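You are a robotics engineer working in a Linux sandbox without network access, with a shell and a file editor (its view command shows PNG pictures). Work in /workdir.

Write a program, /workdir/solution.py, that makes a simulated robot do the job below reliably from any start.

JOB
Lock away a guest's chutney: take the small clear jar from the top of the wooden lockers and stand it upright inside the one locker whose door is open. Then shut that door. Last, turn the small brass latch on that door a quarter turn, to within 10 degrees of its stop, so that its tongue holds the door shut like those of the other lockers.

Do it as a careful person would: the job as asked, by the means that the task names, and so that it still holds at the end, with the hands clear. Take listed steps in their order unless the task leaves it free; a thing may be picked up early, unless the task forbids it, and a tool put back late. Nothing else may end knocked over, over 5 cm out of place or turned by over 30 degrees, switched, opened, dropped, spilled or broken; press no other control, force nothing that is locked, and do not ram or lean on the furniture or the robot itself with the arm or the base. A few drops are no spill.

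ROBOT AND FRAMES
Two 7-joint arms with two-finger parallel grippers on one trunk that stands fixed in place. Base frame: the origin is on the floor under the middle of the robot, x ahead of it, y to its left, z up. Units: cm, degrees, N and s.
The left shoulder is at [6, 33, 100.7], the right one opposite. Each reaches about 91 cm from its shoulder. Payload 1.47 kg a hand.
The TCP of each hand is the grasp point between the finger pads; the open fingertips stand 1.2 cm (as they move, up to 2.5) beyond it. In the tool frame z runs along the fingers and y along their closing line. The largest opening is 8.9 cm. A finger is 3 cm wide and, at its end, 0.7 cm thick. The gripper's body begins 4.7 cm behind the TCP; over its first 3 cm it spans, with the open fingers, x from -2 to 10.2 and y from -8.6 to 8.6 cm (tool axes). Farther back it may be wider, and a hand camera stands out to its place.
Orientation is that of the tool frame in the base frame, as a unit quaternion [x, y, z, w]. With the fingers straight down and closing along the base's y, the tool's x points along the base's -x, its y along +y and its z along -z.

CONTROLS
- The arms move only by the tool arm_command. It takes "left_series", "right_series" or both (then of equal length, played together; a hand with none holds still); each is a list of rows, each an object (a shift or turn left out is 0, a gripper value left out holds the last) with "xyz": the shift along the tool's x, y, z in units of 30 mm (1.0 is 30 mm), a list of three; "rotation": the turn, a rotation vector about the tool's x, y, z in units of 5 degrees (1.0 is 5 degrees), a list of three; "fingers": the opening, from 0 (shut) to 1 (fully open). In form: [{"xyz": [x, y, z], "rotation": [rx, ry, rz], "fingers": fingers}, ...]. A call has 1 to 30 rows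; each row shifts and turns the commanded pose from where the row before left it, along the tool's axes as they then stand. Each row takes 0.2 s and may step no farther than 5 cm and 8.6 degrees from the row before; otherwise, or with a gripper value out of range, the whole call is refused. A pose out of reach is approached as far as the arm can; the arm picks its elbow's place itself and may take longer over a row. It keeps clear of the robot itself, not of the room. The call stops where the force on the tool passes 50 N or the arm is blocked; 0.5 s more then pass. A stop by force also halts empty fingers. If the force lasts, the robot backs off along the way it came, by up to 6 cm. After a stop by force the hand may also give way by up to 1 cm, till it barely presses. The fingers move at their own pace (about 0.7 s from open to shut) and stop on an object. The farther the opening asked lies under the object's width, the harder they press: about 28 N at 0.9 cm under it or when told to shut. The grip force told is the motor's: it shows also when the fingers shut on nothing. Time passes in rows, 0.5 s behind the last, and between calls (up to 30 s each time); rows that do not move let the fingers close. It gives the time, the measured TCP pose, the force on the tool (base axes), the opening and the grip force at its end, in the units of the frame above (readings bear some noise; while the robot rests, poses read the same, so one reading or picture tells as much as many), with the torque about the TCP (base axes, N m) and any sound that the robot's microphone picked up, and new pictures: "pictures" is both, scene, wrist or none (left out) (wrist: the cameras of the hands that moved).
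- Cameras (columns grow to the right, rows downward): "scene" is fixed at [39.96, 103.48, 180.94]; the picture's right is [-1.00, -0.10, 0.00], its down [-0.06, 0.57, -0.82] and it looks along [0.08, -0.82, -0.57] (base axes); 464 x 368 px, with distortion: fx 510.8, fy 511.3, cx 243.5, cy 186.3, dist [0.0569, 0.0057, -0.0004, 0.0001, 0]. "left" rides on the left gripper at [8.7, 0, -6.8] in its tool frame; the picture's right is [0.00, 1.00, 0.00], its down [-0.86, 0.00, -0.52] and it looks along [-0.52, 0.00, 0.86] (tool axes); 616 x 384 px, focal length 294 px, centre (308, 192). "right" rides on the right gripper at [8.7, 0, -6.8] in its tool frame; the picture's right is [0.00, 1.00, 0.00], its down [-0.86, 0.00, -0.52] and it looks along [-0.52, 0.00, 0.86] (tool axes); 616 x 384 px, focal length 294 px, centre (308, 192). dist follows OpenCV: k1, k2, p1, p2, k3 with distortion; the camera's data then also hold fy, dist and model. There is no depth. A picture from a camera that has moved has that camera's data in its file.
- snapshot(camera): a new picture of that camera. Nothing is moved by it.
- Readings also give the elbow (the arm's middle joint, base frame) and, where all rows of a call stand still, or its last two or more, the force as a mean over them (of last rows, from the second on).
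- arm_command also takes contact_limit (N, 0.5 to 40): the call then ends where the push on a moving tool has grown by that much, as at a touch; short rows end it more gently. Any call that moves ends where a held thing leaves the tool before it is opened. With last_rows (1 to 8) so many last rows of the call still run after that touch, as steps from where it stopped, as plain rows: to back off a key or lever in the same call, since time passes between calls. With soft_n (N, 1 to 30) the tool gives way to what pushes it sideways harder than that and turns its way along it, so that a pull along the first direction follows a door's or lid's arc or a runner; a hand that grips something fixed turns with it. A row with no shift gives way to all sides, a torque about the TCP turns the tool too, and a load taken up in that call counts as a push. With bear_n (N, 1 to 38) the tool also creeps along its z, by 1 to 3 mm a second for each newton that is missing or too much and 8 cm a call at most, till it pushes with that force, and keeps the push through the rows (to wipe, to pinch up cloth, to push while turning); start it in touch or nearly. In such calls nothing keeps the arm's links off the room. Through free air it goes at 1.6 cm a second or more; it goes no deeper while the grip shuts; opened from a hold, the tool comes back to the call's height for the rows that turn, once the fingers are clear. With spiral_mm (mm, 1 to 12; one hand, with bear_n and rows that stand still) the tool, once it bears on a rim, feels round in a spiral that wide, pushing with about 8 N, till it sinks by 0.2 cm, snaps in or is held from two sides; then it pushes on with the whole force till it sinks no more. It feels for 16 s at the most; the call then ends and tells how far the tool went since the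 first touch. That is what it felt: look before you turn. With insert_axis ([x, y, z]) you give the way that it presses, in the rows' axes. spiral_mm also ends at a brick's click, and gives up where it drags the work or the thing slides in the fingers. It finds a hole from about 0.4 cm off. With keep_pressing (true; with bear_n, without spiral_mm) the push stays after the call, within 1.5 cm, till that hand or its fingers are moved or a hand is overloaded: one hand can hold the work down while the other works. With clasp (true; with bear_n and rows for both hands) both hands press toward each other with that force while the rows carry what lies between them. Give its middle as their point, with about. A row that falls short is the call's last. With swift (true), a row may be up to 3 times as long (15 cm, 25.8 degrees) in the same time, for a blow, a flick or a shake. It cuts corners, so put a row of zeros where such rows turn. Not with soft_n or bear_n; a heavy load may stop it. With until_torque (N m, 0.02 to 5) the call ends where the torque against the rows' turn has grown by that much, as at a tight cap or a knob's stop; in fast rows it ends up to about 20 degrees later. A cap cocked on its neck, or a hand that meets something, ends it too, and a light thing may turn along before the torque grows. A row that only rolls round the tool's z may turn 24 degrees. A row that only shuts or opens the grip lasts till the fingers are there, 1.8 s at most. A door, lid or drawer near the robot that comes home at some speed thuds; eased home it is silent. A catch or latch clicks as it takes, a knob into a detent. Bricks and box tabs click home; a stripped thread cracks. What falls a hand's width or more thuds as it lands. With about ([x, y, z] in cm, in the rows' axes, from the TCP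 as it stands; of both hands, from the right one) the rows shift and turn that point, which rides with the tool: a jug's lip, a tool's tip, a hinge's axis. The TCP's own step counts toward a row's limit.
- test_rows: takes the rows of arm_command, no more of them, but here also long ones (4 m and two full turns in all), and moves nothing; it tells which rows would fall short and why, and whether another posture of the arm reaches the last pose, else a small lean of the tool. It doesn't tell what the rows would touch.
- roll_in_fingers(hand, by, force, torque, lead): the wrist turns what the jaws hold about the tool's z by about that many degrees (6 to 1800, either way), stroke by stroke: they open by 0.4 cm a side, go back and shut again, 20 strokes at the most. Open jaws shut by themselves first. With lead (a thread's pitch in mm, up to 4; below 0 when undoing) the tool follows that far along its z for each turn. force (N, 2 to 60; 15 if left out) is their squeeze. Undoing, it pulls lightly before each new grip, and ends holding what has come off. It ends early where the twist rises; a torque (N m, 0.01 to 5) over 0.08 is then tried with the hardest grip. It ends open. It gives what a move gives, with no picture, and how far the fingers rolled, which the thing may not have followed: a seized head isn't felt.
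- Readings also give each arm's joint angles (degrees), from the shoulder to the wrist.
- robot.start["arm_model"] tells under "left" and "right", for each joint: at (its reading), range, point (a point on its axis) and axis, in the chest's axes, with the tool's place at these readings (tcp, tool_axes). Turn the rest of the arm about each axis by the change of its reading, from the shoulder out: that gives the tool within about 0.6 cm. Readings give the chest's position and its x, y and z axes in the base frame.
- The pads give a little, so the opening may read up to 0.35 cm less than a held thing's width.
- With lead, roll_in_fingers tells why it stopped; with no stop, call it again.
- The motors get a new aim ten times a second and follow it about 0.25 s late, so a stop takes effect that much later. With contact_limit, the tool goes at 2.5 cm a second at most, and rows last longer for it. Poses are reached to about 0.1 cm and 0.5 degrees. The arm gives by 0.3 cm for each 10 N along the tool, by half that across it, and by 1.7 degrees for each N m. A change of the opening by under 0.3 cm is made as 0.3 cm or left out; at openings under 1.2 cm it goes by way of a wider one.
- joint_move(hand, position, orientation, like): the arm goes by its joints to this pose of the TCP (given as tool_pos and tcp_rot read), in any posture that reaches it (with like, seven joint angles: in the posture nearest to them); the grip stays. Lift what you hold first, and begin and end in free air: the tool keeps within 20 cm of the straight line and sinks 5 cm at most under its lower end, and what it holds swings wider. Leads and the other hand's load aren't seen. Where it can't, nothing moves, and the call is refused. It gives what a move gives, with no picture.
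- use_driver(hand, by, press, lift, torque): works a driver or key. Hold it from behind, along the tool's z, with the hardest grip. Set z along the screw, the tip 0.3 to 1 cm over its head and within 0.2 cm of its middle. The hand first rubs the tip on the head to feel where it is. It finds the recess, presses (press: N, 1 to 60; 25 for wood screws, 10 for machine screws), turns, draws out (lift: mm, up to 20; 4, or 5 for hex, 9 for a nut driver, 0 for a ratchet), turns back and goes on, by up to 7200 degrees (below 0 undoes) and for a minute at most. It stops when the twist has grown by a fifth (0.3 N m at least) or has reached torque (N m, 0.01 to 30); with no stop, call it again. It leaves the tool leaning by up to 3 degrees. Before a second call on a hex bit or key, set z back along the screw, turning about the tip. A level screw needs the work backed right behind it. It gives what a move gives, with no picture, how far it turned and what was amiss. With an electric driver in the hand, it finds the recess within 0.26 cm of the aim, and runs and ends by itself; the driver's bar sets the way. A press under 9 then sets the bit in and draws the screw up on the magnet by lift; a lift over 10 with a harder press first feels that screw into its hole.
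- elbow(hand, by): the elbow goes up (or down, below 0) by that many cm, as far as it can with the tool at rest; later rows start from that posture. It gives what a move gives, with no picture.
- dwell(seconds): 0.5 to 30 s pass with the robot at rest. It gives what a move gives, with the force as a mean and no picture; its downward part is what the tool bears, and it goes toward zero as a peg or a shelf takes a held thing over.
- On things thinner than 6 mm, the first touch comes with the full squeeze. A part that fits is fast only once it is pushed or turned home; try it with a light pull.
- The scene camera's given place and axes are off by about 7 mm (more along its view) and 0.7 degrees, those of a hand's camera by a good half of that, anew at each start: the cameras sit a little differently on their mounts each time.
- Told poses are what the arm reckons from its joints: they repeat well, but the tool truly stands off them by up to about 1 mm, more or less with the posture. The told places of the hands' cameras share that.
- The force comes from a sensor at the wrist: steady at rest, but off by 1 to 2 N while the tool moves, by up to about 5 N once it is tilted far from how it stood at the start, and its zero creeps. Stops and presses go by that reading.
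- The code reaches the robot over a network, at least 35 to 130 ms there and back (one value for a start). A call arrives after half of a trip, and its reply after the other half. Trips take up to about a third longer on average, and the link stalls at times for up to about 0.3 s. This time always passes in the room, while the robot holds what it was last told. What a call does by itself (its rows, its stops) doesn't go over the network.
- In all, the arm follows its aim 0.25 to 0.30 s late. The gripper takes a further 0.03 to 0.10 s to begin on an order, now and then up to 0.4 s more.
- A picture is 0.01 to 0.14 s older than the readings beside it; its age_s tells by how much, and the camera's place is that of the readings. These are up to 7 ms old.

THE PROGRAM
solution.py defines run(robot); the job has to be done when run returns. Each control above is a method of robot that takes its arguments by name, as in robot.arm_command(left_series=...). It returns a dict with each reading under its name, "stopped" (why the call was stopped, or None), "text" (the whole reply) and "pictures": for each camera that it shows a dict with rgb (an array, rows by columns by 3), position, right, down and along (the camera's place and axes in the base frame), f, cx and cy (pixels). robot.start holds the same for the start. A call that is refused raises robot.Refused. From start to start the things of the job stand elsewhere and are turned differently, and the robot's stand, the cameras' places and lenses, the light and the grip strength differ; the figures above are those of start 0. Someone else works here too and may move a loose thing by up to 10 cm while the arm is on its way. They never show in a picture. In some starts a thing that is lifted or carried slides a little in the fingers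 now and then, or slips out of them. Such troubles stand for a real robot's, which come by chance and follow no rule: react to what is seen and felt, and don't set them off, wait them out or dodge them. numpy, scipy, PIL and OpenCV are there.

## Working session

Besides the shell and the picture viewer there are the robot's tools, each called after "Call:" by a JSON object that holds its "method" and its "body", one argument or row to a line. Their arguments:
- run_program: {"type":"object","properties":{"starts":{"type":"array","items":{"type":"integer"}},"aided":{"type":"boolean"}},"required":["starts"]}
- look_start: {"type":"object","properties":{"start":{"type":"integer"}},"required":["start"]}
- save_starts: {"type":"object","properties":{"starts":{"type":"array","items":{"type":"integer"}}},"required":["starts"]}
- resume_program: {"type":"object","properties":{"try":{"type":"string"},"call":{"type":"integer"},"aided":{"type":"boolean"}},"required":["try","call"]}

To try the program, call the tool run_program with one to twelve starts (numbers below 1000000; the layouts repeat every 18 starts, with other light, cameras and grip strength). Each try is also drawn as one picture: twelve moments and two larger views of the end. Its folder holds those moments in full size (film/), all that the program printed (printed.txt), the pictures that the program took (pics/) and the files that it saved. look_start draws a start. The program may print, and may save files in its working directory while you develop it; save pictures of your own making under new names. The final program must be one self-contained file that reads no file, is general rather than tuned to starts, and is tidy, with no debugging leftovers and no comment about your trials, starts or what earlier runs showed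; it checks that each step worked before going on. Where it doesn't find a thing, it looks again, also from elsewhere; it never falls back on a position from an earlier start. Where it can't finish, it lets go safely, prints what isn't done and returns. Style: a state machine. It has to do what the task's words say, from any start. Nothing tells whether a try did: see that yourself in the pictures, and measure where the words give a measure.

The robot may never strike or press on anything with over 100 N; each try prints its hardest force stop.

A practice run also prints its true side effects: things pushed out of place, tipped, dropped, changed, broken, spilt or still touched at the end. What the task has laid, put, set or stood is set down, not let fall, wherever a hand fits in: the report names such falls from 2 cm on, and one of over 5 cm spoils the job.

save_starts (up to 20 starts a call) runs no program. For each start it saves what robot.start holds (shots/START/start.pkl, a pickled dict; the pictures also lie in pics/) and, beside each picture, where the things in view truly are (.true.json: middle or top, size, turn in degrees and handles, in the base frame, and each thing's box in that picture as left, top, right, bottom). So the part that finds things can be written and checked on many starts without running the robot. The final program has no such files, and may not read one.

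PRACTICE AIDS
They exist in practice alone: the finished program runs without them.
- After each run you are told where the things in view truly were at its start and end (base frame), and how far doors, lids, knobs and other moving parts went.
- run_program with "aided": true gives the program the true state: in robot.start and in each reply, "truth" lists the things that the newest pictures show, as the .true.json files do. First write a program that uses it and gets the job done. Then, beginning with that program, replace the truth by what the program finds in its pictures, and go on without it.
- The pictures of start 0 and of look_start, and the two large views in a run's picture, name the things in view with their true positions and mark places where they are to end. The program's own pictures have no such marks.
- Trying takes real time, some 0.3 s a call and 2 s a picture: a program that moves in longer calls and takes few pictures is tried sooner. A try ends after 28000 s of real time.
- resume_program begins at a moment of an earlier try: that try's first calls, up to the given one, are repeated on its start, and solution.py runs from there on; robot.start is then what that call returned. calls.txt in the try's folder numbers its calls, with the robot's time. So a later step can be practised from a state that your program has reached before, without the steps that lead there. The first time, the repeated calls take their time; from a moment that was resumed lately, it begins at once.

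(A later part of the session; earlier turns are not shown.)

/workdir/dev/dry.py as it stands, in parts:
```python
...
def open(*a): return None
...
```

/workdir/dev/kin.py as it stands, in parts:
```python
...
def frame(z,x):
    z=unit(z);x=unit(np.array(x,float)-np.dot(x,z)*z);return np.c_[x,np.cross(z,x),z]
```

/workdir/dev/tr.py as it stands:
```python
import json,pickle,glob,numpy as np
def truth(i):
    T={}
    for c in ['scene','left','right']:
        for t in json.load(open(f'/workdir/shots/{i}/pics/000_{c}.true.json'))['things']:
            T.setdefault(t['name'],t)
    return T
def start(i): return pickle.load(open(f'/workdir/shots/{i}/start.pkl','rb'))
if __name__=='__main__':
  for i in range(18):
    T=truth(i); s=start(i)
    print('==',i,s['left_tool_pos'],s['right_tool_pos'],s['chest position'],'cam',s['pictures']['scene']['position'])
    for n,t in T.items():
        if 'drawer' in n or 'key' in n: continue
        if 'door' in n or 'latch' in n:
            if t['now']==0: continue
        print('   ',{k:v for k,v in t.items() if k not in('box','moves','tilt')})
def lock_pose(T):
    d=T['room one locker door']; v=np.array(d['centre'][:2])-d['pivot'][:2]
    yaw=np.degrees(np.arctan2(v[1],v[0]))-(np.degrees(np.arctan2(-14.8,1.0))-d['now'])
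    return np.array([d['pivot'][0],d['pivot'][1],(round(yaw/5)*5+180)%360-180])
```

View /workdir/dev/a.png

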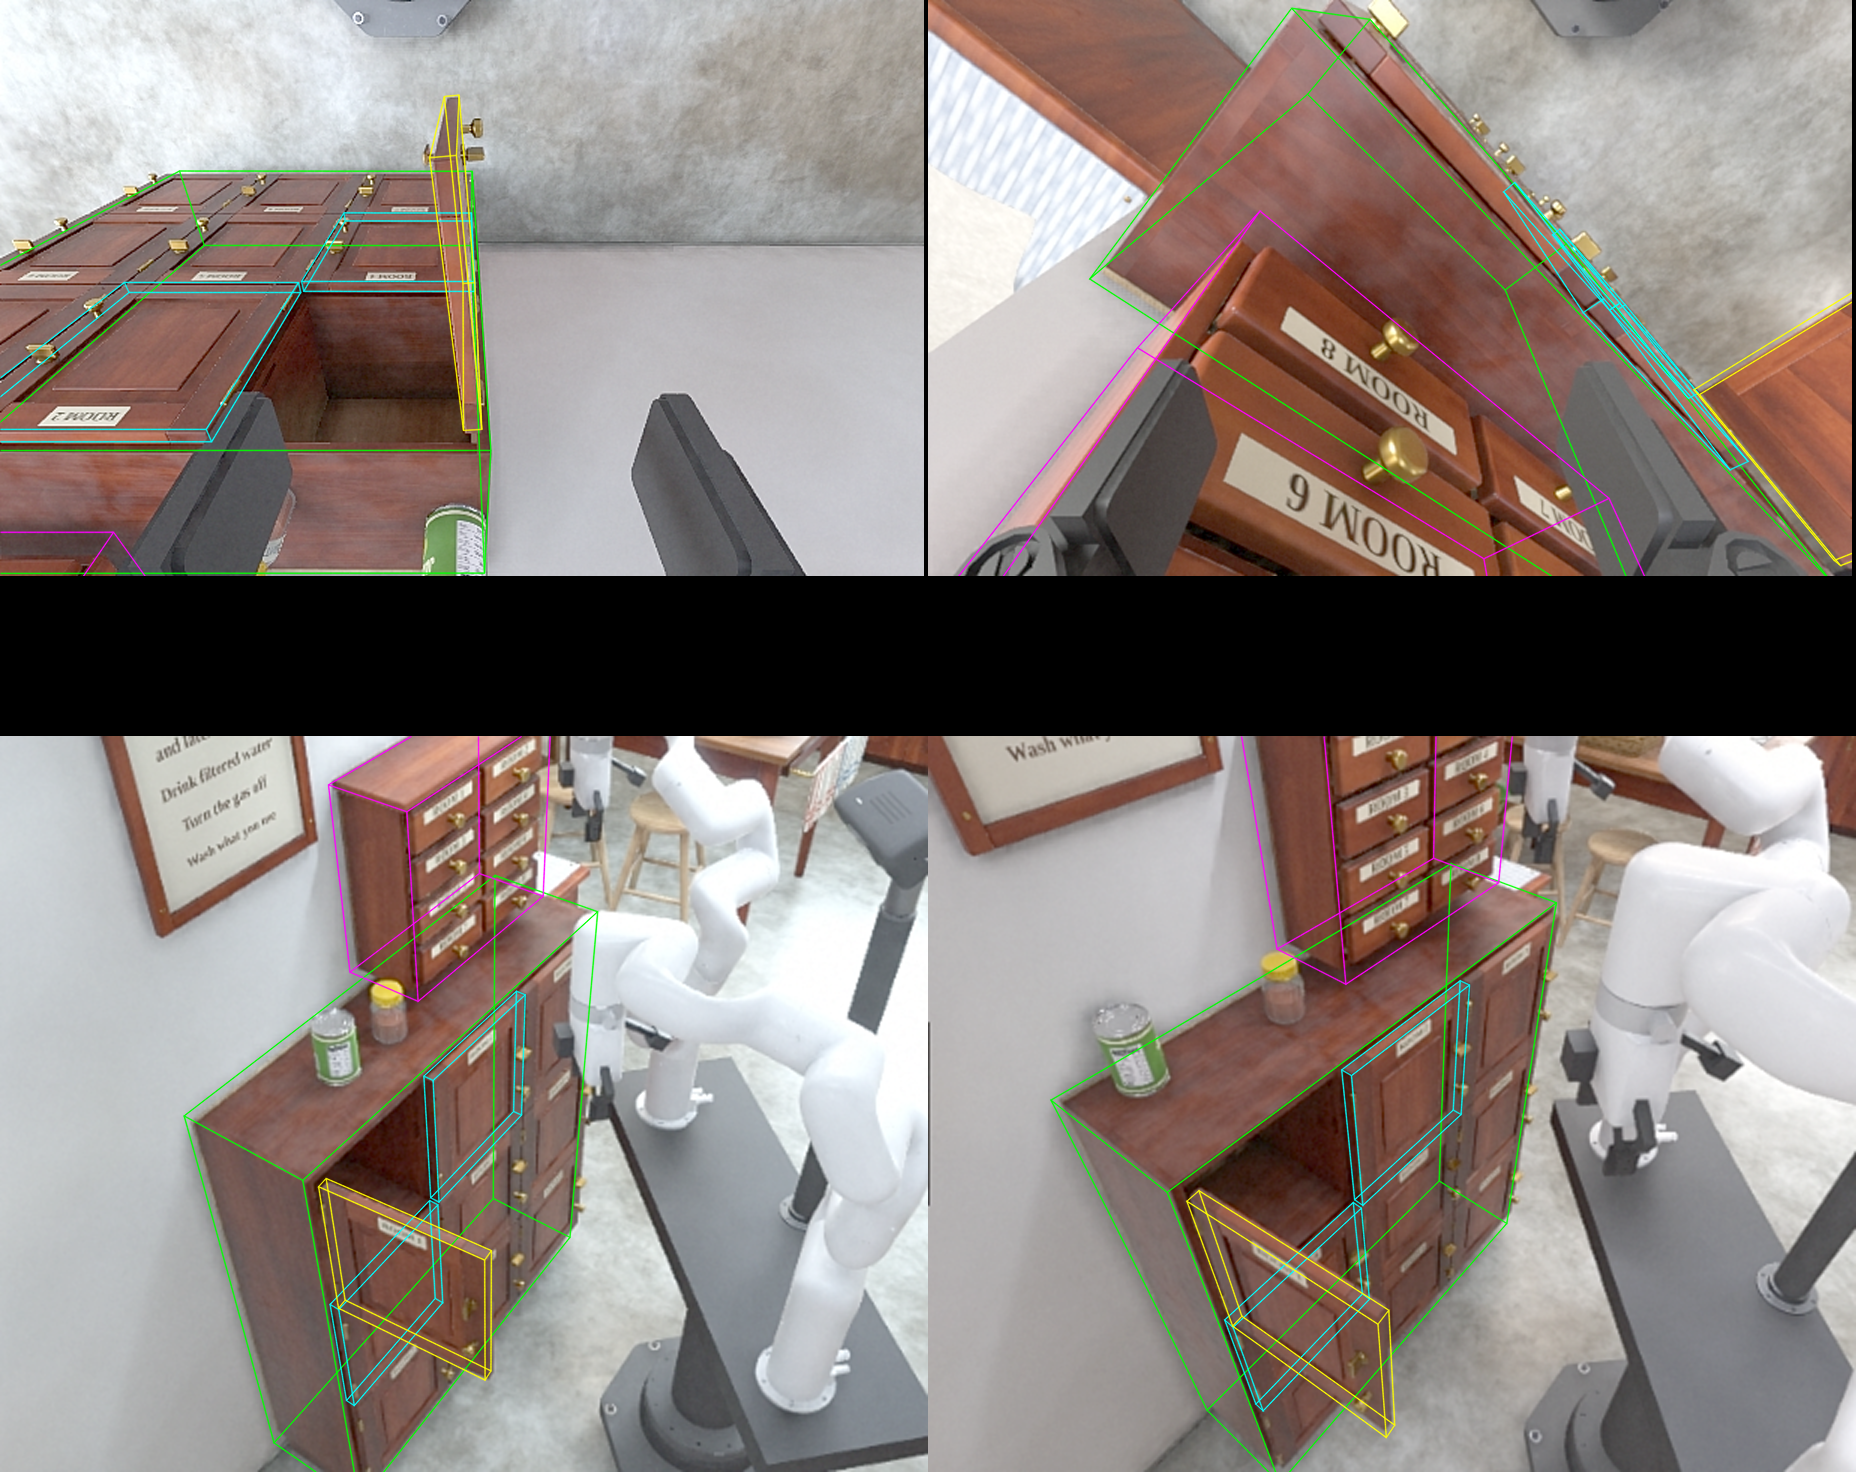

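```bash
mkdir -p /workdir/src; cd /workdir; cat > src/a_geometry.py <<'E'
"""Lock away the chutney: jar into the open locker, door shut, latch turned.

Units are cm, degrees, N and s. The lockers' frame has its origin on the floor under the hinge of
the leftmost doors, X into the lockers, Y to the left as one faces them, and Z up. A hand pose in
that frame is [x, y, z, heading, pitch, roll]: pitch tips the fingers down, and at no roll the
hand's camera is on top.
"""
from dataclasses import dataclass, field, replace

import cv2
import numpy as np
from scipy.optimize import least_squares, minimize
from scipy.spatial.transform import Rotation

HANDS = ("left", "right")

# The furniture, in the lockers' frame. Boxes are (x0, x1, y0, y1, z0, z1).
TOP_Z, SHELF_Z, BAY = 105.6, 73.6, 30.0
CARCASS = (2.2, 27.4, -90.6, 1.0, 0.0, TOP_Z)
KEY_CHEST = (12.0, 27.4, -84.6, -43.0, 109.5, 145.5)
DOOR = (0.0, 2.0, -29.6, 0.0, 73.0, 104.6)
LATCH_Y, LATCH_Z = -26.8, 92.6
JAR_RADIUS, JAR_HEIGHT = 3.1, 9.8
TIN_RADIUS, TIN_HEIGHT = 3.6, 11.0

# The robot's table, mast and head, in the base frame.
TRUNK = ((-15, 18, -46, 46, 0, 74), (-13, -7, -3, 3, 74, 146), (-13, 7, -9, 9, 144, 162))

# The left arm, held straight up, as rods (link, end, end); an end is (x, y, z, radius) from the shoulder.
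ARM_RODS = (
    (0, (0, 0, -22, 5.0), (0, 0, 0, 5.0)), (0, (0, -4, 0, 5.0), (0, -7, 0, 5.0)),
    (1, (0, -8, 0, 5.2), (0, -8, 12, 5.2)), (1, (0, -3, 12, 5.0), (0, 0, 17, 4.8)),
    (2, (0, 0, 20, 4.7), (5.2, -1.5, 29.3, 4.9)), (2, (5.2, 2, 29.3, 4.8), (5.2, 5, 29.3, 4.8)),
    (3, (5.2, 7.5, 29.3, 4.8), (-2.5, 7, 39.5, 4.7)), (3, (-2.5, 3, 39.5, 4.7), (-2.5, 0, 39.5, 4.7)),
    (3, (-2.5, 0, 43, 4.5), (-2.5, 0, 47, 4.4)),
    (4, (-2.5, 2, 50, 4.3), (-2.5, 6, 56, 4.1)), (4, (-2.5, 6, 60, 4.2), (-2.5, 6, 63.5, 4.4)),
    (5, (-2.5, 2, 63.5, 4.4), (-2.5, -1.5, 63.5, 4.4)), (5, (-6.5, 0, 63, 4.4), (-10.4, 0, 62.5, 4.6)),
    (5, (-10.1, 0, 66.5, 4.2), (-6.5, 0, 66.5, 4.0)),
)
# The gripper's body as balls (x, y, z, radius) in the tool frame.
PALM = (
    (0, -3.2, -6.8, 2.7), (0, 0, -6.8, 2.6), (0, 3.2, -6.8, 2.7), (0, -2.2, -10, 3.4), (0, 2.2, -10, 3.4),
    (0, -1.5, -13, 4.0), (0, 1.5, -13, 4.0), (0, 0, -17, 4.2), (0, -4.2, -16.7, 1.4), (0, 4.2, -16.7, 1.4),
    (9.3, 0, -8.1, 2.2), (6, 0, -10.3, 1.4), (-3.8, 0, -10, 2.5),
)


class Setback(Exception):
    """A step didn't work out; the message says what was seen."""


def unit(v):
    v = np.asarray(v, float)
    return v / np.linalg.norm(v, axis=-1, keepdims=True)


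def turn_z(degrees):
    """Rotation matrices about z, for an angle or an array of them."""
    a = np.radians(degrees)
    c, s, o = np.cos(a), np.sin(a), np.zeros_like(a)
    return np.stack([c, -s, o, s, c, o, o, o, o + 1], -1).reshape(np.shape(a) + (3, 3))


def hand_axes(heading, pitch, roll):
    """The tool's axes, as columns, for arrays of angles."""
    p = np.radians(pitch)
    c, s, o = np.cos(p), np.sin(p), np.zeros_like(p)
    tipped = np.stack([s, o, c, o, o - 1, o, c, o, -s], -1).reshape(np.shape(p) + (3, 3))
    return turn_z(heading) @ tipped @ turn_z(roll)


def columns(*values):
    """Numbers and equally long arrays side by side."""
    return np.stack(np.broadcast_arrays(*values), -1).astype(float)


def finger_balls(opening):
    """Both fingers at this opening as balls in the tool frame: first the knuckles, then the pads."""
    y = opening / 2
    lead = 2.45 - 1.25 * (opening / 8.9) ** 3
    half = [(0, y * 0.75 + 4.2, -3.9 - 0.3 * opening, 1.3), (0, y + 2.2, lead - 5.7, 1.4),
            (0, y + 0.6, lead - 3.4, 1.6), (0, y + 0.4, lead - 1.1, 1.2)]
    return np.array([(x, side * y, z, r) for x, y, z, r in half for side in (-1, 1)])


@dataclass(frozen=True)
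class Lockers:
    """Where the lockers stand, which bay of the top row is open, and how far its door has swung."""
    x: float
    y: float
    yaw: float
    bay: int = 0
    swing: float = 0.0

    @property
    def hinge(self):
        return np.array([0.0, -BAY * self.bay, 0.0])

    def to_base(self, points):
        return np.asarray(points) @ turn_z(self.yaw).T + [self.x, self.y, 0.0]

    def from_base(self, points):
        return (np.asarray(points) - [self.x, self.y, 0.0]) @ turn_z(self.yaw)

    def on_door(self, points):
        """Points given from the hinge of a shut door, in the lockers' frame as the open door stands."""
        return np.asarray(points) @ turn_z(-self.swing).T + self.hinge

    def tool_pose(self, poses):
        """The TCP and the tool's axes in the base frame, for hand poses in the lockers' frame."""
        poses = np.asarray(poses, float)
        return self.to_base(poses[..., :3]), hand_axes(poses[..., 3] + self.yaw, poses[..., 4], poses[..., 5])


class Arm:
    """Kinematics of one arm, for many postures at once."""

    def __init__(self, start, hand):
        model = start["arm_model"][hand]
        chest, origin = np.array(start["chest axes"], float).T, np.array(start["chest position"], float)
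        self.hand = hand
        self.home, self.range = np.array(model["at"], float), np.array(model["range"], float)
        self.point = np.array(model["point"]) @ chest.T + origin
        self.axis = unit(model["axis"]) @ chest.T
        self.tcp = chest @ model["tcp"] + origin
        self.tool_axes = Rotation.from_matrix(chest @ np.array(model["tool_axes"]).T).as_matrix()
        self.skew = np.cross(np.eye(3), self.axis[:, None])
        rot, shift = (a[0] for a in self.links(np.zeros((1, 7))))
        mirror = np.array([1, 1 if hand == "left" else -1, 1])
        links, balls = [], []
        for link, a, b in ARM_RODS:
            a, b = np.array(a, float), np.array(b, float)
            for ball in np.linspace(a, b, 1 + int(np.ceil(np.linalg.norm(b[:3] - a[:3]) / 4.5))):
                links.append(link)
                balls.append([*rot[link].T @ (self.point[0] + mirror * ball[:3] - shift[link]), ball[3]])
        self.ball_link, self.link_balls = np.array(links), np.array(balls)

    def links(self, q):
        """Each link's rotation and shift from where it stood at the start."""
        angle = np.radians(q - self.home)[..., None, None]
        own = np.eye(3) + np.sin(angle) * self.skew + (1 - np.cos(angle)) * (self.skew @ self.skew)
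        offset = self.point - np.einsum("njab,jb->nja", own, self.point)
        rot, shift = [own[:, 0]], [offset[:, 0]]
        for j in range(1, 7):
            shift.append(shift[-1] + np.einsum("nab,nb->na", rot[-1], offset[:, j]))
            rot.append(rot[-1] @ own[:, j])
        return np.stack(rot, 1), np.stack(shift, 1)

    def tool(self, q):
        rot, shift = self.links(q)
        return rot[:, 6] @ self.tcp + shift[:, 6], rot[:, 6] @ self.tool_axes

    def balls(self, q, in_hand):
        """Centres and radii of the balls that cover the arm, followed by those given in the tool frame."""
        rot, shift = self.links(q)
        parts = [self.link_balls[self.ball_link == j, :3] for j in range(6)]
        parts.append(in_hand[:, :3] @ self.tool_axes.T + self.tcp)
        centres = [part @ rot[:, j].transpose(0, 2, 1) + shift[:, j, None] for j, part in enumerate(parts)]
        return np.concatenate(centres, 1), np.r_[self.link_balls[:, 3], in_hand[:, 3]]

    def reach(self, q, position, axes, rounds):
        """Move postures to tool poses by least joint motion, as the robot does; also gives what is missed."""
        for left in range(rounds, -1, -1):
            rot, shift = self.links(q)
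            tcp = rot[:, 6] @ self.tcp + shift[:, 6]
            twist = Rotation.from_matrix(axes @ (rot[:, 6] @ self.tool_axes).transpose(0, 2, 1)).as_rotvec()
            error = np.hstack([position - tcp, 30 * twist])
            if not left:
                return q, np.linalg.norm(error, axis=1)
            axis = np.einsum("njab,jb->nja", rot, self.axis)
            lever = tcp[:, None] - np.einsum("njab,jb->nja", rot, self.point) - shift
            jac = np.concatenate([np.cross(axis, lever), 30 * axis], 2)
            pull = np.linalg.solve(jac.transpose(0, 2, 1) @ jac + 0.5 * np.eye(6), error[..., None])
            step = np.degrees(jac @ pull)[..., 0]
            step *= np.minimum(1, 30 / (np.abs(step).max(1, keepdims=True) + 1e-9))
            q = np.clip(q + step, *self.range.T)


E
cat > src/b_planning.py <<'E'
def box_distance(points, boxes):
    """Distance from each point to the nearest of some boxes that lie along the axes."""
    x, y, z = (np.ascontiguousarray(points[..., i], np.float32) for i in range(3))
    nearest = np.full(x.shape, np.inf, np.float32)
    for x0, x1, y0, y1, z0, z1 in np.asarray(boxes, np.float32):
        gaps = (np.maximum(np.maximum(low - v, v - high), 0) for v, low, high in ((x, x0, x1), (y, y0, y1), (z, z0, z1)))
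        np.minimum(nearest, sum(gap * gap for gap in gaps), out=nearest)
    return np.sqrt(nearest)


def ball_gap(centres, radii, others, other_radii):
    """The least gap between two sets of balls, for each posture."""
    a, b = centres.astype(np.float32), others.astype(np.float32)
    square = (a * a).sum(-1)[..., None] + (b * b).sum(-1)[..., None, :] - 2 * a @ np.swapaxes(b, -1, -2)
    reach = (radii[:, None] + other_radii).astype(np.float32)
    return (np.sqrt(np.maximum(square, 0)) - reach).min((-1, -2))


@dataclass(frozen=True)
class Space:
    """What a moving arm has to keep clear of, and the shape of its hand."""
    lockers: Lockers
    things: tuple = ()          # (x, y, foot z, radius, height) in the lockers' frame
    other_arm: tuple = None     # centres and radii of its balls
    opening: float = 8.9
    load: tuple = ()            # balls of what the hand holds, in the tool frame
    touching: bool = False      # the finger pads are meant to touch something

    def solids(self):
        y = self.lockers.hinge[1]
        _, back, right, left, _, _ = CARCASS
        boxes = [(0, back, right, left, 0, SHELF_Z), (2, back, right, left, TOP_Z - 1.8, TOP_Z),
                 (0, back, right, y - 28.8, 0, TOP_Z), (2, back, y - 0.8, left, 0, TOP_Z),
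                 (0, back, y + 0.4, left, 0, TOP_Z), (back - 1, 200, -300, 300, 0, 300),
                 (KEY_CHEST[0] - 2.8, *KEY_CHEST[1:]), (-60, back, -300, right - 5, 0, 100),
                 (-300, -72, -300, 300, 0, 93), (-300, -118, -300, 300, 0, 300)]
        for bay in range(3):
            knobs = LATCH_Y - BAY * bay
            boxes.append((-2.6, 0, knobs - 2, knobs + 2, 0, 65 if bay == self.lockers.bay else 95))
        return boxes

    def clearance(self, arm, q, swing=None):
        """The least gap to the room and to the rest of the robot, for each posture."""
        fingers = finger_balls(self.opening)[:4 if self.touching else 8]
        centres, radii = arm.balls(q, np.vstack([PALM, fingers, np.reshape(self.load, (-1, 4))]))
        link = np.r_[arm.ball_link, np.full(len(radii) - len(arm.ball_link), 6)]
        moving, size = centres[:, link > 0], radii[link > 0]
        local = self.lockers.from_base(moving)
        swing = np.broadcast_to(self.lockers.swing if swing is None else swing, len(q))
        on_door = (local - self.lockers.hinge) @ turn_z(-swing)
        fittings = (-2.6, 3.4, LATCH_Y - 1.5, LATCH_Y + 1.5, 81, 94.5)
        gap = np.minimum(box_distance(local, self.solids()), box_distance(on_door, [DOOR, fittings]))
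        gap = np.minimum(gap, box_distance(moving, TRUNK) - 1.5)
        for x, y, foot, radius, height in self.things:
            aside = np.maximum(np.hypot(local[..., 0] - x, local[..., 1] - y) - radius, 0)
            gap = np.minimum(gap, np.hypot(aside, np.maximum(np.abs(local[..., 2] - foot - height / 2) - height / 2, 0)))
        gap = (gap - size).min(1)
        for near, far in ((link <= 1, link >= 4), (link == 2, link >= 5), (link == 3, link == 6)):
            gap = np.minimum(gap, ball_gap(centres[:, near], radii[near], centres[:, far], radii[far]) - 1)
        if self.other_arm is not None:
            gap = np.minimum(gap, ball_gap(moving, size, *self.other_arm) - 2)
        return gap


@dataclass
class Leg:
    """A stretch of hand poses for many candidates, [candidate, step, 6], and the space it runs through."""
    poses: np.ndarray
    space: Space
    swings: np.ndarray = None   # the door's angle at each step, where the hand moves it
    slack: float = 0.0          # clearance that this leg may do without


@dataclass
class Plan:
    """An arm, the posture to begin in, and the choices that shape its path."""
    arm: Arm
    q: np.ndarray
    choices: np.ndarray
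    cost: float
    clearance: float


def line(a, b, steps):
    """Evenly spaced poses after a, up to b."""
    a, b = np.broadcast_arrays(a, b)
    return a[..., None, :] + np.linspace(0, 1, steps + 1)[1:, None] * (b - a)[..., None, :]


def rehearse(arm, q, legs):
    """Run postures along their legs. Gives each one's least clearance and its cost (infinite if it fails)."""
    q, count = q.copy(), len(q)
    alive, least, cost = np.arange(count), np.full(count, np.inf), np.zeros(count)
    worst, steps = np.zeros(count), sum(leg.poses.shape[1] for leg in legs)
    for leg in legs:
        for k in range(leg.poses.shape[1]):
            if not len(alive):
                return least, np.full(count, np.inf)
            new, missed = arm.reach(q[alive], *leg.space.lockers.tool_pose(leg.poses[alive, k]), rounds=3)
            jump = np.abs(new - q[alive]).max(1)
            spare = np.minimum(new - arm.range[:, 0], arm.range[:, 1] - new).min(1)
            gap = leg.space.clearance(arm, new, None if leg.swings is None else leg.swings[k]) + leg.slack
            strain = (np.maximum(0, 20 - spare) / 5) ** 2 + (np.maximum(0, jump - 12) / 4) ** 2
            strain += (np.maximum(0, 50 - new[:, 3]) / 6) ** 2 + np.maximum(0, 5 - gap) ** 2
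            q[alive], least[alive] = new, np.minimum(least[alive], gap)
            cost[alive] += strain / steps
            worst[alive] = np.maximum(worst[alive], strain)
            alive = alive[(missed < 0.1) & (jump < 35) & (spare > 3) & (gap > -1.0)]
    total = np.full(count, np.inf)
    total[alive] = (cost + 0.5 * worst)[alive]
    return least, total


def search(arm, q_now, make_legs, bounds, liking, rng, need, count=900):
    """Sample choices and postures, then refine the best. Gives the plans with enough clearance, best first."""
    low, high = np.array(bounds, float).T
    choices, q, cost, least = np.zeros((0, len(low))), np.zeros((0, 7)), np.zeros(0), np.zeros(0)
    for spread in (None, None, 0.2, 0.1, 0.05):
        if spread is None or not len(cost):
            fresh = rng.uniform(low, high, (count, len(low)))
            seeds = rng.uniform([-150, -60, -150, 40, -150, -70, -150], [150, 90, 150, 150, 150, 150, 150], (count, 7))
            seeds[::5] = q_now + rng.normal(0, 15, seeds[::5].shape)
        else:
            parents = rng.integers(min(len(cost), 25), size=count // 3)
            fresh = np.clip(choices[parents] + rng.normal(0, spread, (len(parents), len(low))) * (high - low), low, high)
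            seeds = q[parents] + rng.normal(0, 120 * spread, (len(parents), 7))
        first = make_legs(fresh)[0]
        seeds, missed = arm.reach(seeds, *first.space.lockers.tool_pose(first.poses[:, 0]), rounds=22)
        fresh, seeds = fresh[missed < 0.1], seeds[missed < 0.1]
        if not len(fresh):
            continue
        gaps, costs = rehearse(arm, seeds, make_legs(fresh))
        costs = costs + liking(fresh) + np.abs(seeds - q_now).sum(1) / 200 + 10 * np.maximum(0, need - gaps)
        choices, q, cost, least = (np.concatenate(pair) for pair in ((choices, fresh), (q, seeds), (cost, costs), (least, gaps)))
        order = np.argsort(cost)[:min(40, np.isfinite(cost).sum())]
        choices, q, cost, least = choices[order], q[order], cost[order], least[order]
    return [Plan(arm, *row) for row in zip(q, choices, cost, least) if row[3] >= need]


def route(arm, space, start, goal, rng, margin=4.0, allowed=None):
    """Postures between which the joints can move evenly from start to goal, or None (two trees that meet)."""
    ends = np.array([start, goal])
    end_gaps = space.clearance(arm, ends)

    def free(a, b):
        """The share of the way from a to b that is clear; the margin shrinks toward a tight start or goal."""
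        q = line(a, b, 1 + int(np.linalg.norm(b - a) / 3.0))
        need = np.minimum(margin, (end_gaps - 0.3 + np.linalg.norm(q[:, None] - ends, axis=2) / 15).min(1))
        good = space.clearance(arm, q) >= need
        if allowed is not None:
            good &= allowed(q)
        return 1.0 if good.all() else np.argmin(good) / len(q)

    def grow(tree, target, reach):
        near = int(np.argmin(np.linalg.norm(np.array([node for node, _ in tree]) - target, axis=1)))
        a = tree[near][0]
        b = a + (target - a) * min(1, reach / (np.linalg.norm(target - a) + 1e-9))
        share = free(a, b)
        if share > 0:
            tree.append((a + share * (b - a), near))
        return share

    def branch(tree):
        nodes, k = [], len(tree) - 1
        while k is not None:
            node, k = tree[k]
            nodes.append(node)
        return nodes

    if free(start, goal) == 1:
        return [start, goal]
    trees = [(start, None)], [(goal, None)]
    for attempt in range(1500):
        one, other = trees[attempt % 2], trees[1 - attempt % 2]
        target = start + rng.uniform() * (goal - start) + rng.normal(0, 25 + attempt / 15, 7)
        target = np.clip(target, arm.range[:, 0] + 6, arm.range[:, 1] - 6)
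        if grow(one, target, 60) > 0 and grow(other, one[-1][0], 1000) == 1:
            path = branch(trees[0])[::-1] + branch(trees[1])[1:]
            path = [path[0], *(q for a, b in zip(path, path[1:]) for q in line(a, b, 1 + int(np.linalg.norm(b - a) / 25)))]
            short = [0]
            while short[-1] < len(path) - 1:
                k = short[-1]
                short.append(next((j for j in range(len(path) - 1, k + 1, -1) if free(path[k], path[j]) == 1), k + 1))
            return [path[k] for k in short]
    return None


E
cat > src/c_paths.py <<'E'
STANDOFF, CARRY, GRIP_DEPTH = 13.0, 3.0, 0.6


def along(poses, distance):
    """Hand poses moved along their fingers."""
    moved = np.array(poses, float)
    moved[..., :3] += hand_axes(*np.moveaxis(moved[..., 3:], -1, 0))[..., 2] * np.asarray(distance, float)[..., None]
    return moved


def raised(poses, height):
    return poses + columns(0, 0, height, 0, 0, 0)


def grip_height(pitch):
    """How high above its foot the pads take the jar: on its straight wall, with the lid clear of the palm."""
    return np.interp(pitch, [15, 45], [5.0, 6.0])


def hold_pose(foot, heading, pitch):
    """The hand's pose when it holds a jar whose foot is at that place."""
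    x, y, z = np.moveaxis(np.asarray(foot, float), -1, 0)
    return along(columns(x, y, z + grip_height(pitch), heading, pitch, 0), -GRIP_DEPTH)


def jar_load(pitch=28.0):
    """Balls round the held jar, in the tool frame."""
    up = hand_axes(0.0, pitch, 0.0)[2]
    return tuple((*(up * (z - grip_height(pitch)) + [0, 0, GRIP_DEPTH]), 3.5) for z in (3.0, 7.0))


def fetch_legs(space, jar, heading, pitch):
    """Close in on the jar along the fingers, then lift it."""
    hold = hold_pose(jar, heading, pitch)
    ready = along(hold, -STANDOFF)
    with_jar = replace(space, things=space.things + ((*jar, JAR_RADIUS, JAR_HEIGHT),))
    return [Leg(ready[:, None], with_jar, slack=-1.5), Leg(line(ready, hold, 4), space, slack=0.8),
            Leg(line(hold, raised(hold, CARRY), 1), replace(space, opening=6.2, load=jar_load()))]


def stow_legs(space, lifted, pitch, heading, depth, side):
    """Draw the lifted jar out over the front, lower it, slide it into the locker, and draw back the empty hand."""
    middle = space.lockers.hinge[1] - 14.8 + side
    skew = np.tan(np.radians(heading))
    spot = columns(depth, middle, SHELF_Z)
    front = columns(-6.5, middle - 0.5 * skew * (depth + 6.5), SHELF_Z + CARRY + 2)
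    down, before = hold_pose(spot, heading, pitch), hold_pose(front, heading, pitch)
    out = lifted.copy()
    run = np.maximum(lifted[:, 0] - before[:, 0], 0)
    out[:, 0] -= run
    out[:, 1] -= run * np.tan(np.radians(np.clip(lifted[:, 3], -45, 45))) * 0.6
    out[:, 3] = (lifted[:, 3] + heading) / 2
    above = before.copy()
    above[:, 2] = TOP_Z + grip_height(pitch) - 2
    held = replace(space, opening=6.2, load=jar_load())
    return [Leg(np.concatenate([line(lifted, out, 6), line(out, above, 6), line(above, before, 6),
                                line(before, raised(down, CARRY), 5)], 1), held),
            Leg(down[:, None], replace(space, opening=6.2), slack=0.8),
            Leg(line(down, raised(along(down, -7), 1), 2), space, slack=0.8),
            Leg(line(raised(along(down, -7), 1), raised(before, 2), 3), space)]


def push_poses(lockers, swings, choices, gap=0.0):
    """Poses in which the shut fingertips stand that far off the door's outer face, as it swings."""
    radius, slant_open, slant_shut, pitch_open, pitch_shut, roll = (c[:, None] for c in choices.T)
    share = np.clip(swings / max(lockers.swing, 30.0), 0, 1)
    slant, pitch = slant_shut + share * (slant_open - slant_shut), pitch_shut + share * (pitch_open - pitch_shut)
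    axes = hand_axes(slant, pitch, roll + 0 * pitch)
    corners = np.array([(x, y, 2.4) for x in (-0.9, 0.9) for y in (-0.6, 0.6)])
    lead = (axes[..., 0, :] @ corners.T).max(-1)
    tcp = columns(-lead - gap, -radius - 2.4 * axes[..., 1, 2], DOOR[5] - 2.8 - 2.4 * axes[..., 2, 2])
    tcp = np.einsum("kab,nkb->nka", turn_z(-swings), tcp) + lockers.hinge
    return np.concatenate([tcp, columns(slant - swings, pitch, roll)], -1)


def shut_legs(space, choices):
    """Come in behind the door, sweep it shut, and draw back."""
    lockers = space.lockers
    fist = replace(space, opening=0.0)
    swings = np.linspace(lockers.swing, 0, 15)
    arc = push_poses(lockers, swings, choices)
    behind = push_poses(lockers, swings[:1], choices, gap=4.0)[:, 0]
    off = push_poses(lockers, swings[-1:], choices, gap=4.0)[:, 0]
    ready = along(behind, -5)
    return [Leg(ready[:, None], fist, slack=-1.5), Leg(line(ready, behind, 2), fist),
            Leg(arc, replace(fist, touching=True), swings),
            Leg(np.stack([off, along(off, -5)], 1), fist, np.zeros(2))]


def latch_legs(space, latch, roll):
    """Close in square on the latch, turn it with some travel to spare, and draw back."""
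    hold = columns(-2.9, latch[0], latch[1], 0, 0, roll)
    ready, turned = along(hold, -7), hold - [0, 0, 0, 0, 0, 105]
    narrow = replace(space, opening=3.0)
    busy = replace(narrow, touching=True)
    return [Leg(ready[:, None], narrow), Leg(line(ready, hold, 2), busy, slack=2.0),
            Leg(line(hold, turned, 10), busy, slack=2.0), Leg(line(turned, along(turned, -7), 2), busy, slack=2.0)]


STOW_BOUNDS = [(-75, 75), (14, 46), (-35, 35), (10.0, 15.5), (-4, 4)]
SHUT_BOUNDS = [(16, 26), (-60, 60), (-45, 45), (10, 80), (10, 65), (-180, 180)]


def stow_liking(choices):
    return ((choices[:, 1] - 24) / 12) ** 2 + ((choices[:, 3] - 14) / 5) ** 2 + (choices[:, 4] / 6) ** 2


def shut_liking(choices):
    return ((choices[:, 0] - 23) / 6) ** 2 + (choices[:, 2] / 45) ** 2 + ((choices[:, 4] - 30) / 40) ** 2


def rest_posture(arm, lockers, q_now):
    """A folded posture near the present one that leaves the room before the open locker to the other arm."""
    shapes = [(-20, 0, 60, 0, 120), (-12, 0, 35, 0, 130), (-35, 0, 80, 0, 130)]
    q = np.array([(turn, *shape, np.clip(q_now[6], -150, 150)) for turn in range(-160, 161, 10) for shape in shapes], float)
    centres, radii = arm.balls(q, np.vstack([PALM, finger_balls(8.9)]))
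    beyond_elbow = np.r_[arm.ball_link, np.full(len(radii) - len(arm.ball_link), 6)] > 2
    y = lockers.hinge[1]
    work = box_distance(lockers.from_base(centres[:, beyond_elbow]), [(-40, 25, y - 45, y + 20, 70, 145)]).min(1)
    inward = (centres[:, beyond_elbow, 1] * np.sign(arm.point[0, 1])).min(1)
    worth = np.minimum(work, 15) + np.minimum(inward, 22) / 2 + 4 * np.minimum(Space(lockers).clearance(arm, q), 9)
    return q[np.argmax(worth - np.abs(q - q_now).sum(1) / 60)]


E
cat > dev/lib.py <<'E'
import sys,glob,time; sys.path.insert(0,'/workdir/dev')
from tr import *
for f in sorted(glob.glob('/workdir/src/[a-z]_*.py')): exec(compile(open(f).read(),f,'exec'))
np.set_printoptions(precision=1,suppress=True,linewidth=200)
def true_lockers(T):
    return Lockers(*lock_pose(T),0,T['room one locker door']['now'])
E
cat > dev/plantest.py <<'E'
exec(open('/workdir/dev/lib.py').read())
rng=np.random.default_rng(0)
for i in map(int,sys.argv[1:]):
    s=start(i);T=truth(i);L=true_lockers(T);arms={h:Arm(s,h) for h in HANDS}
    jar=L.from_base(T['chutney jar']['centre']);jar[2]=TOP_Z
    th=()
    if 'jackfruit tin' in T: t=L.from_base(T['jackfruit tin']['centre']); th=((t[0],t[1],TOP_Z,TIN_RADIUS+.3,TIN_HEIGHT),)
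    rest={h:rest_posture(arms[h],L,arms[h].home) for h in HANDS}
    print('==',i,L,jar,np.array(th),'rest',rest)
    for h in HANDS:
        o=HANDS[h=='left']; c,r=arms[o].balls(rest[o][None],np.vstack([PALM,finger_balls(8.9)]))
        sp=Space(L,th,(c[0],r)); a=arms[h]
        def mk(c):
            f=fetch_legs(sp,jar,c[:,0],c[:,1]); return f+stow_legs(sp,f[-1].poses[:,-1],*c[:,1:].T)
        shut=replace(sp,lockers=replace(L,swing=0.))
        for name,m,b,l,spc in (('stow',mk,STOW_BOUNDS,stow_liking,sp),('shut',lambda c:shut_legs(sp,c),SHUT_BOUNDS,shut_liking,sp),('latch',lambda c:latch_legs(shut,(LATCH_Y,LATCH_Z),180*np.round(c[:,0])),[(0,1)],lambda c:np.round(c[:,0]),shut)):
            t=time.time(); P=search(a,a.home,m,b,l,rng,1.2); t=time.time()-t
            if P:
                t2=time.time(); r=route(a,spc,a.home,P[0].q,rng); t2=time.time()-t2
                print('  ',h,name,'%.1fs'%t,'cost %.1f clr %.1f'%(P[0].cost,P[0].clearance),P[0].choices,P[0].q,'route',r and len(r),'%.1fs'%t2)
            else: print('  ',h,name,'%.1fs'%t,'NONE')
E
(OMP_NUM_THREADS=1 python3 dev/plantest.py 0 1 6 8 17 > /tmp/a.txt 2>&1 &  OMP_NUM_THREADS=1 python3 dev/plantest.py 5 7 9 12 15 >/tmp/b.txt 2>&1; wait); cat /tmp/a.txt /tmp/b.txt | sed 's/np.float64//g'
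```

```text
== 0 Lockers(x=(81.5), y=(7.6), yaw=(-45.0), bay=0, swing=85.0) [ 14.2 -31.5 105.6] [] rest {'left': array([ -40. ,  -20. ,    0. ,   60. ,    0. ,  120. , -139.3]), 'right': array([-70. , -20. ,   0. ,  60. ,   0. , 120. , 138.3])}
   left stow 2.4s cost 8.7 clr 2.3 [-15.9  22.9  -4.4  12.   -2.6] [-11.   30.5  60.9  93.7  16.1   7.5 -45.8] route None 2.7s
   left shut 1.3s cost 4.2 clr 3.7 [  23.7   31.4  -16.1   10.1   12.2 -105. ] [-33.8  61.5  27.3  45.7  49.7 109.2  -2.8] route None 2.8s
   left latch 1.5s cost 3.3 clr 4.2 [0.] [  7.8  49.4  27.3 126.5 -18.  -76.5 -17.1] route None 3.2s
   right stow 2.5s cost 6.2 clr 2.6 [-3.1 29.9  0.6 12.9 -0.7] [-79.1 -41.9  87.2  93.4 -13.3  59.5  71.2] route 4 0.3s
   right shut 0.5s NONE
   right latch 1.7s cost 2.0 clr 4.2 [0.2] [ 55.9  41.    0.3  98.3 -81.7  97.3 139.9] route 4 0.2s
== 1 Lockers(x=(57.2), y=(18.0), yaw=(0.0), bay=0, swing=85.0) [ 22.6 -24.7 105.6] [[ 11.2  -9.  105.6   3.9  11. ]] rest {'left': array([ -90. ,  -20. ,    0. ,   60. ,    0. ,  120. , -146.6]), 'right': array([ -50. ,  -20. ,    0. ,   60. ,    0. ,  120. , -142.8])}
   left stow 2.1s NONE
   left shut 2.4s cost 4.3 clr 3.6 [ 19.5  -4.7  -8.8  34.4  31.8 -30. ] [ 48.2 -53.  -55.9 141.1  14.8  70.3 -59.7] route 2 0.0s
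   left latch 1.3s cost 3.3 clr 4.2 [0.2] [ 85.3  55.8 -18.7 103.3  80.9 -70.2 -18.7] route 3 0.1s
   right stow 1.9s NONE
   right shut 0.9s cost 10.3 clr 1.9 [  24.7   40.1   -7.    78.1   10.9 -119.3] [ 70.4  38.5  -0.7  41.7 -10.7 104.6  -6.7] route 2 0.0s
   right latch 1.3s cost 3.5 clr 4.2 [0.7] [  58.4    6.2   -5.4  153.3 -125.1   77.4  -16.3] route 3 0.0s
== 6 Lockers(x=(52.2), y=(13.0), yaw=(0.0), bay=0, swing=85.0) [ 23.8 -22.1 105.6] [[ 10.7  -9.  105.6   3.9  11. ]] rest {'left': array([ -50. ,  -20. ,    0. ,   60. ,    0. ,  120. , -139.8]), 'right': array([ -40. ,  -20. ,    0. ,   60. ,    0. ,  120. , -139.4])}
   left stow 1.4s NONE
   left shut 1.6s cost 5.9 clr 3.2 [ 21.6 -22.6 -13.1  35.6  34.6 -75. ] [ 45.1 -43.4 -46.5 140.7  24.   82.  -28.1] route 2 0.0s
   left latch 1.2s cost 4.0 clr 4.0 [0.8] [  21.9   51.3   61.4  120.2 -131.1  114.   -45.7] route 4 0.1s
   right stow 1.6s NONE
   right shut 1.2s cost 8.3 clr 2.2 [  20.6   13.    -0.6   73.9   16.  -161.4] [ 84.7  40.6 -36.   43.   10.3 111.9 -32.5] route 2 0.0s
   right latch 1.2s cost 4.0 clr 4.2 [0.8] [  72.3   -4.2  -16.4  166.7 -123.1   81.3  -15.2] route 3 0.0s
== 8 Lockers(x=(52.2), y=(53.0), yaw=(0.0), bay=0, swing=85.0) [  8.5 -14.6 105.6] [] rest {'left': array([-110. ,  -20. ,    0. ,   60. ,    0. ,  120. ,  138.9]), 'right': array([  10. ,  -20. ,    0. ,   60. ,    0. ,  120. , -126.5])}
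   left stow 2.8s cost 8.7 clr 2.7 [24.9 34.7 29.8 11.4  3.7] [  29.7  -12.7   -4.7  107.4  128.7  -55.  -111.2] route 2 0.0s
   left shut 1.8s cost 4.1 clr 3.6 [ 20.6  12.  -36.6  11.8  10.  106.2] [-61.   28.1 -19.1  91.7  43.8 133.7 103.8] route 2 0.0s
   left latch 0.8s NONE
   right stow 0.9s NONE
   right shut 0.4s NONE
   right latch 1.0s NONE
== 17 Lockers(x=(57.2), y=(18.0), yaw=(0.0), bay=0, swing=85.0) [ 24.   -7.2 105.6] [[ 14.6  -2.6 105.6   3.9  11. ]] rest {'left': array([ -90. ,  -20. ,    0. ,   60. ,    0. ,  120. , -141.9]), 'right': array([ -50. ,  -20. ,    0. ,   60. ,    0. ,  120. , -144.3])}
   left stow 0.7s NONE
   left shut 1.7s cost 5.1 clr 3.3 [ 21.2   5.4 -17.5  46.6  10.2  12.2] [ 39.9 -59.9 -39.8 147.    6.4  67.4 -81.9] route 2 0.0s
   left latch 1.2s cost 3.2 clr 4.2 [0.4] [ 87.7  56.5 -21.6 103.5  82.4 -68.3 -18.2] route 3 0.0s
   right stow 0.7s NONE
   right shut 1.2s cost 10.7 clr 2.1 [  23.8   53.1   -9.    72.2   22.7 -104.3] [ 62.5  36.4  20.9  48.3 -29.4 102.6   2.8] route 2 0.0s
   right latch 1.2s cost 3.6 clr 4.2 [0.7] [  46.5    6.2    6.5  153.4 -125.5   78.4  -16.9] route 3 0.0s
== 5 Lockers(x=(74.4), y=(0.6), yaw=(-45.0), bay=0, swing=85.0) [ 11.7 -21.1 105.6] [] rest {'left': array([ -40. ,  -20. ,    0. ,   60. ,    0. ,  120. , -144.2]), 'right': array([-80. , -20. ,   0. ,  60. ,   0. , 120. , 134.3])}
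   left stow 2.8s cost 7.8 clr 2.8 [-3.4 35.   6.3 10.6 -1.3] [-84.9 -36.1 101.8  83.8  72.   43.3 -46.8] route None 2.9s
   left shut 1.8s cost 3.5 clr 3.6 [24.1 17.1  3.1 30.2 17.9 20. ] [ -37.3   48.3   47.4   61.2   23.1  103.2 -126.3] route None 3.4s
   left latch 1.9s cost 4.2 clr 4.0 [0.2] [  4.6  61.5  50.8 127.9  -7.5 -80.4 -42.1] route None 3.1s
   right stow 3.5s cost 5.8 clr 2.6 [ 5.4 30.3  4.8 12.6 -0. ] [-59.2 -24.2  81.7 103.6 -35.4  57.3  80.8] route 4 0.1s
   right shut 0.8s NONE
   right latch 2.0s cost 2.1 clr 4.2 [0.3] [ 60.1  27.4  -1.7 121.2 -78.   96.4 149.2] route 4 0.1s
== 7 Lockers(x=(77.9), y=(-3.0), yaw=(-45.0), bay=0, swing=85.0) [ 17.3 -33.2 105.6] [] rest {'left': array([ -40. ,  -20. ,    0. ,   60. ,    0. ,  120. , -135.3]), 'right': array([-50. , -35. ,   0. ,  80. ,   0. , 130. , 128.7])}
   left stow 0.6s NONE
   left shut 1.5s cost 10.6 clr 1.8 [ 22.2  27.  -15.5  24.8  23.3   1.9] [-45.9  62.9  74.8  67.6   6.   85.2 -92.3] route None 2.3s
   left latch 1.3s cost 6.0 clr 2.5 [0.2] [ 43.5  48.8   4.4 116.4   1.4 -75.2  -3.7] route None 1.9s
   right stow 2.8s cost 6.0 clr 2.5 [-16.   29.1   0.3  12.3  -1.1] [ 12.6   5.1  15.3  95.8 -62.9  84.1  99. ] route 4 0.1s
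   right shut 0.5s NONE
   right latch 1.4s cost 2.1 clr 4.2 [0.1] [ 48.3  26.1   3.8 123.3 -85.   94.8 149.7] route 4 0.1s
== 9 Lockers(x=(57.2), y=(53.0), yaw=(0.0), bay=0, swing=85.0) [ 12.9 -31.7 105.6] [[  7.3  -9.  105.6   3.9  11. ]] rest {'left': array([-110. ,  -20. ,    0. ,   60. ,    0. ,  120. , -138.3]), 'right': array([  10.,  -20.,    0.,   60.,    0.,  120., -150.])}
   left stow 2.4s cost 6.7 clr 2.8 [-53.3  35.8  -7.6  12.7  -2.4] [  65.3   26.8 -100.3   96.    80.6   89.5  -90.6] route 2 0.0s
   left shut 1.9s cost 3.9 clr 3.4 [ 23.   -0.   -7.7  41.4  37.  -13.7] [ 57.7 -50.9 -88.3  90.8  -5.  109.5 -93.3] route 2 0.0s
   left latch 1.2s cost 10.2 clr 4.2 [0.7] [  38.5  -11.1  -20.5  173.  -161.    74.7   -9.2] route 4 0.0s
   right stow 1.3s NONE
   right shut 0.5s NONE
   right latch 1.4s cost 5.8 clr 3.0 [0.2] [  39.1   63.8   51.8   85.6 -137.4  103.3  122.2] route 5 0.2s
== 12 Lockers(x=(53.0), y=(-57.2), yaw=(-90.0), bay=0, swing=85.0) [ 21.4 -33.2 105.6] [[ 14.6 -22.6 105.6   3.9  11. ]] rest {'left': array([  10.,  -12.,    0.,   35.,    0.,  130., -130.]), 'right': array([-50. , -20. ,   0. ,  60. ,   0. , 120. , 108.9])}
   left stow 0.7s NONE
   left shut 0.8s NONE
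   left latch 1.0s NONE
   right stow 1.9s NONE
   right shut 1.5s cost 8.2 clr 2.4 [  22.4   35.4   -4.3   65.7   20.3 -119.1] [ -6.   33.9  25.2  52.  -25.9 118.   30.6] route 3 0.0s
   right latch 1.6s cost 4.0 clr 4.2 [0.5] [ 50.2  41.3 -18.  154.3 124.2 -72.2   4.8] route 4 0.2s
== 15 Lockers(x=(52.2), y=(58.0), yaw=(0.0), bay=0, swing=85.0) [ 17.4 -36.5 105.6] [] rest {'left': array([-110. ,  -20. ,    0. ,   60. ,    0. ,  120. , -136.8]), 'right': array([   0. ,  -35. ,    0. ,   80. ,    0. ,  130. , -135.8])}
   left stow 2.2s cost 7.3 clr 2.7 [-59.5  33.8  -4.4  11.2  -1.5] [ 51.8  31.3 -94.3  91.4  86.9 100.6 -96. ] route 2 0.0s
   left shut 1.5s cost 3.7 clr 3.9 [ 17.9   2.2 -16.2  12.3  26.2 -38.5] [  86.6  -52.8 -138.8   62.9   25.4  130.9  -84.2] route 3 0.0s
   left latch 0.6s NONE
   right stow 0.6s NONE
   right shut 0.5s NONE
   right latch 0.6s NONE
```

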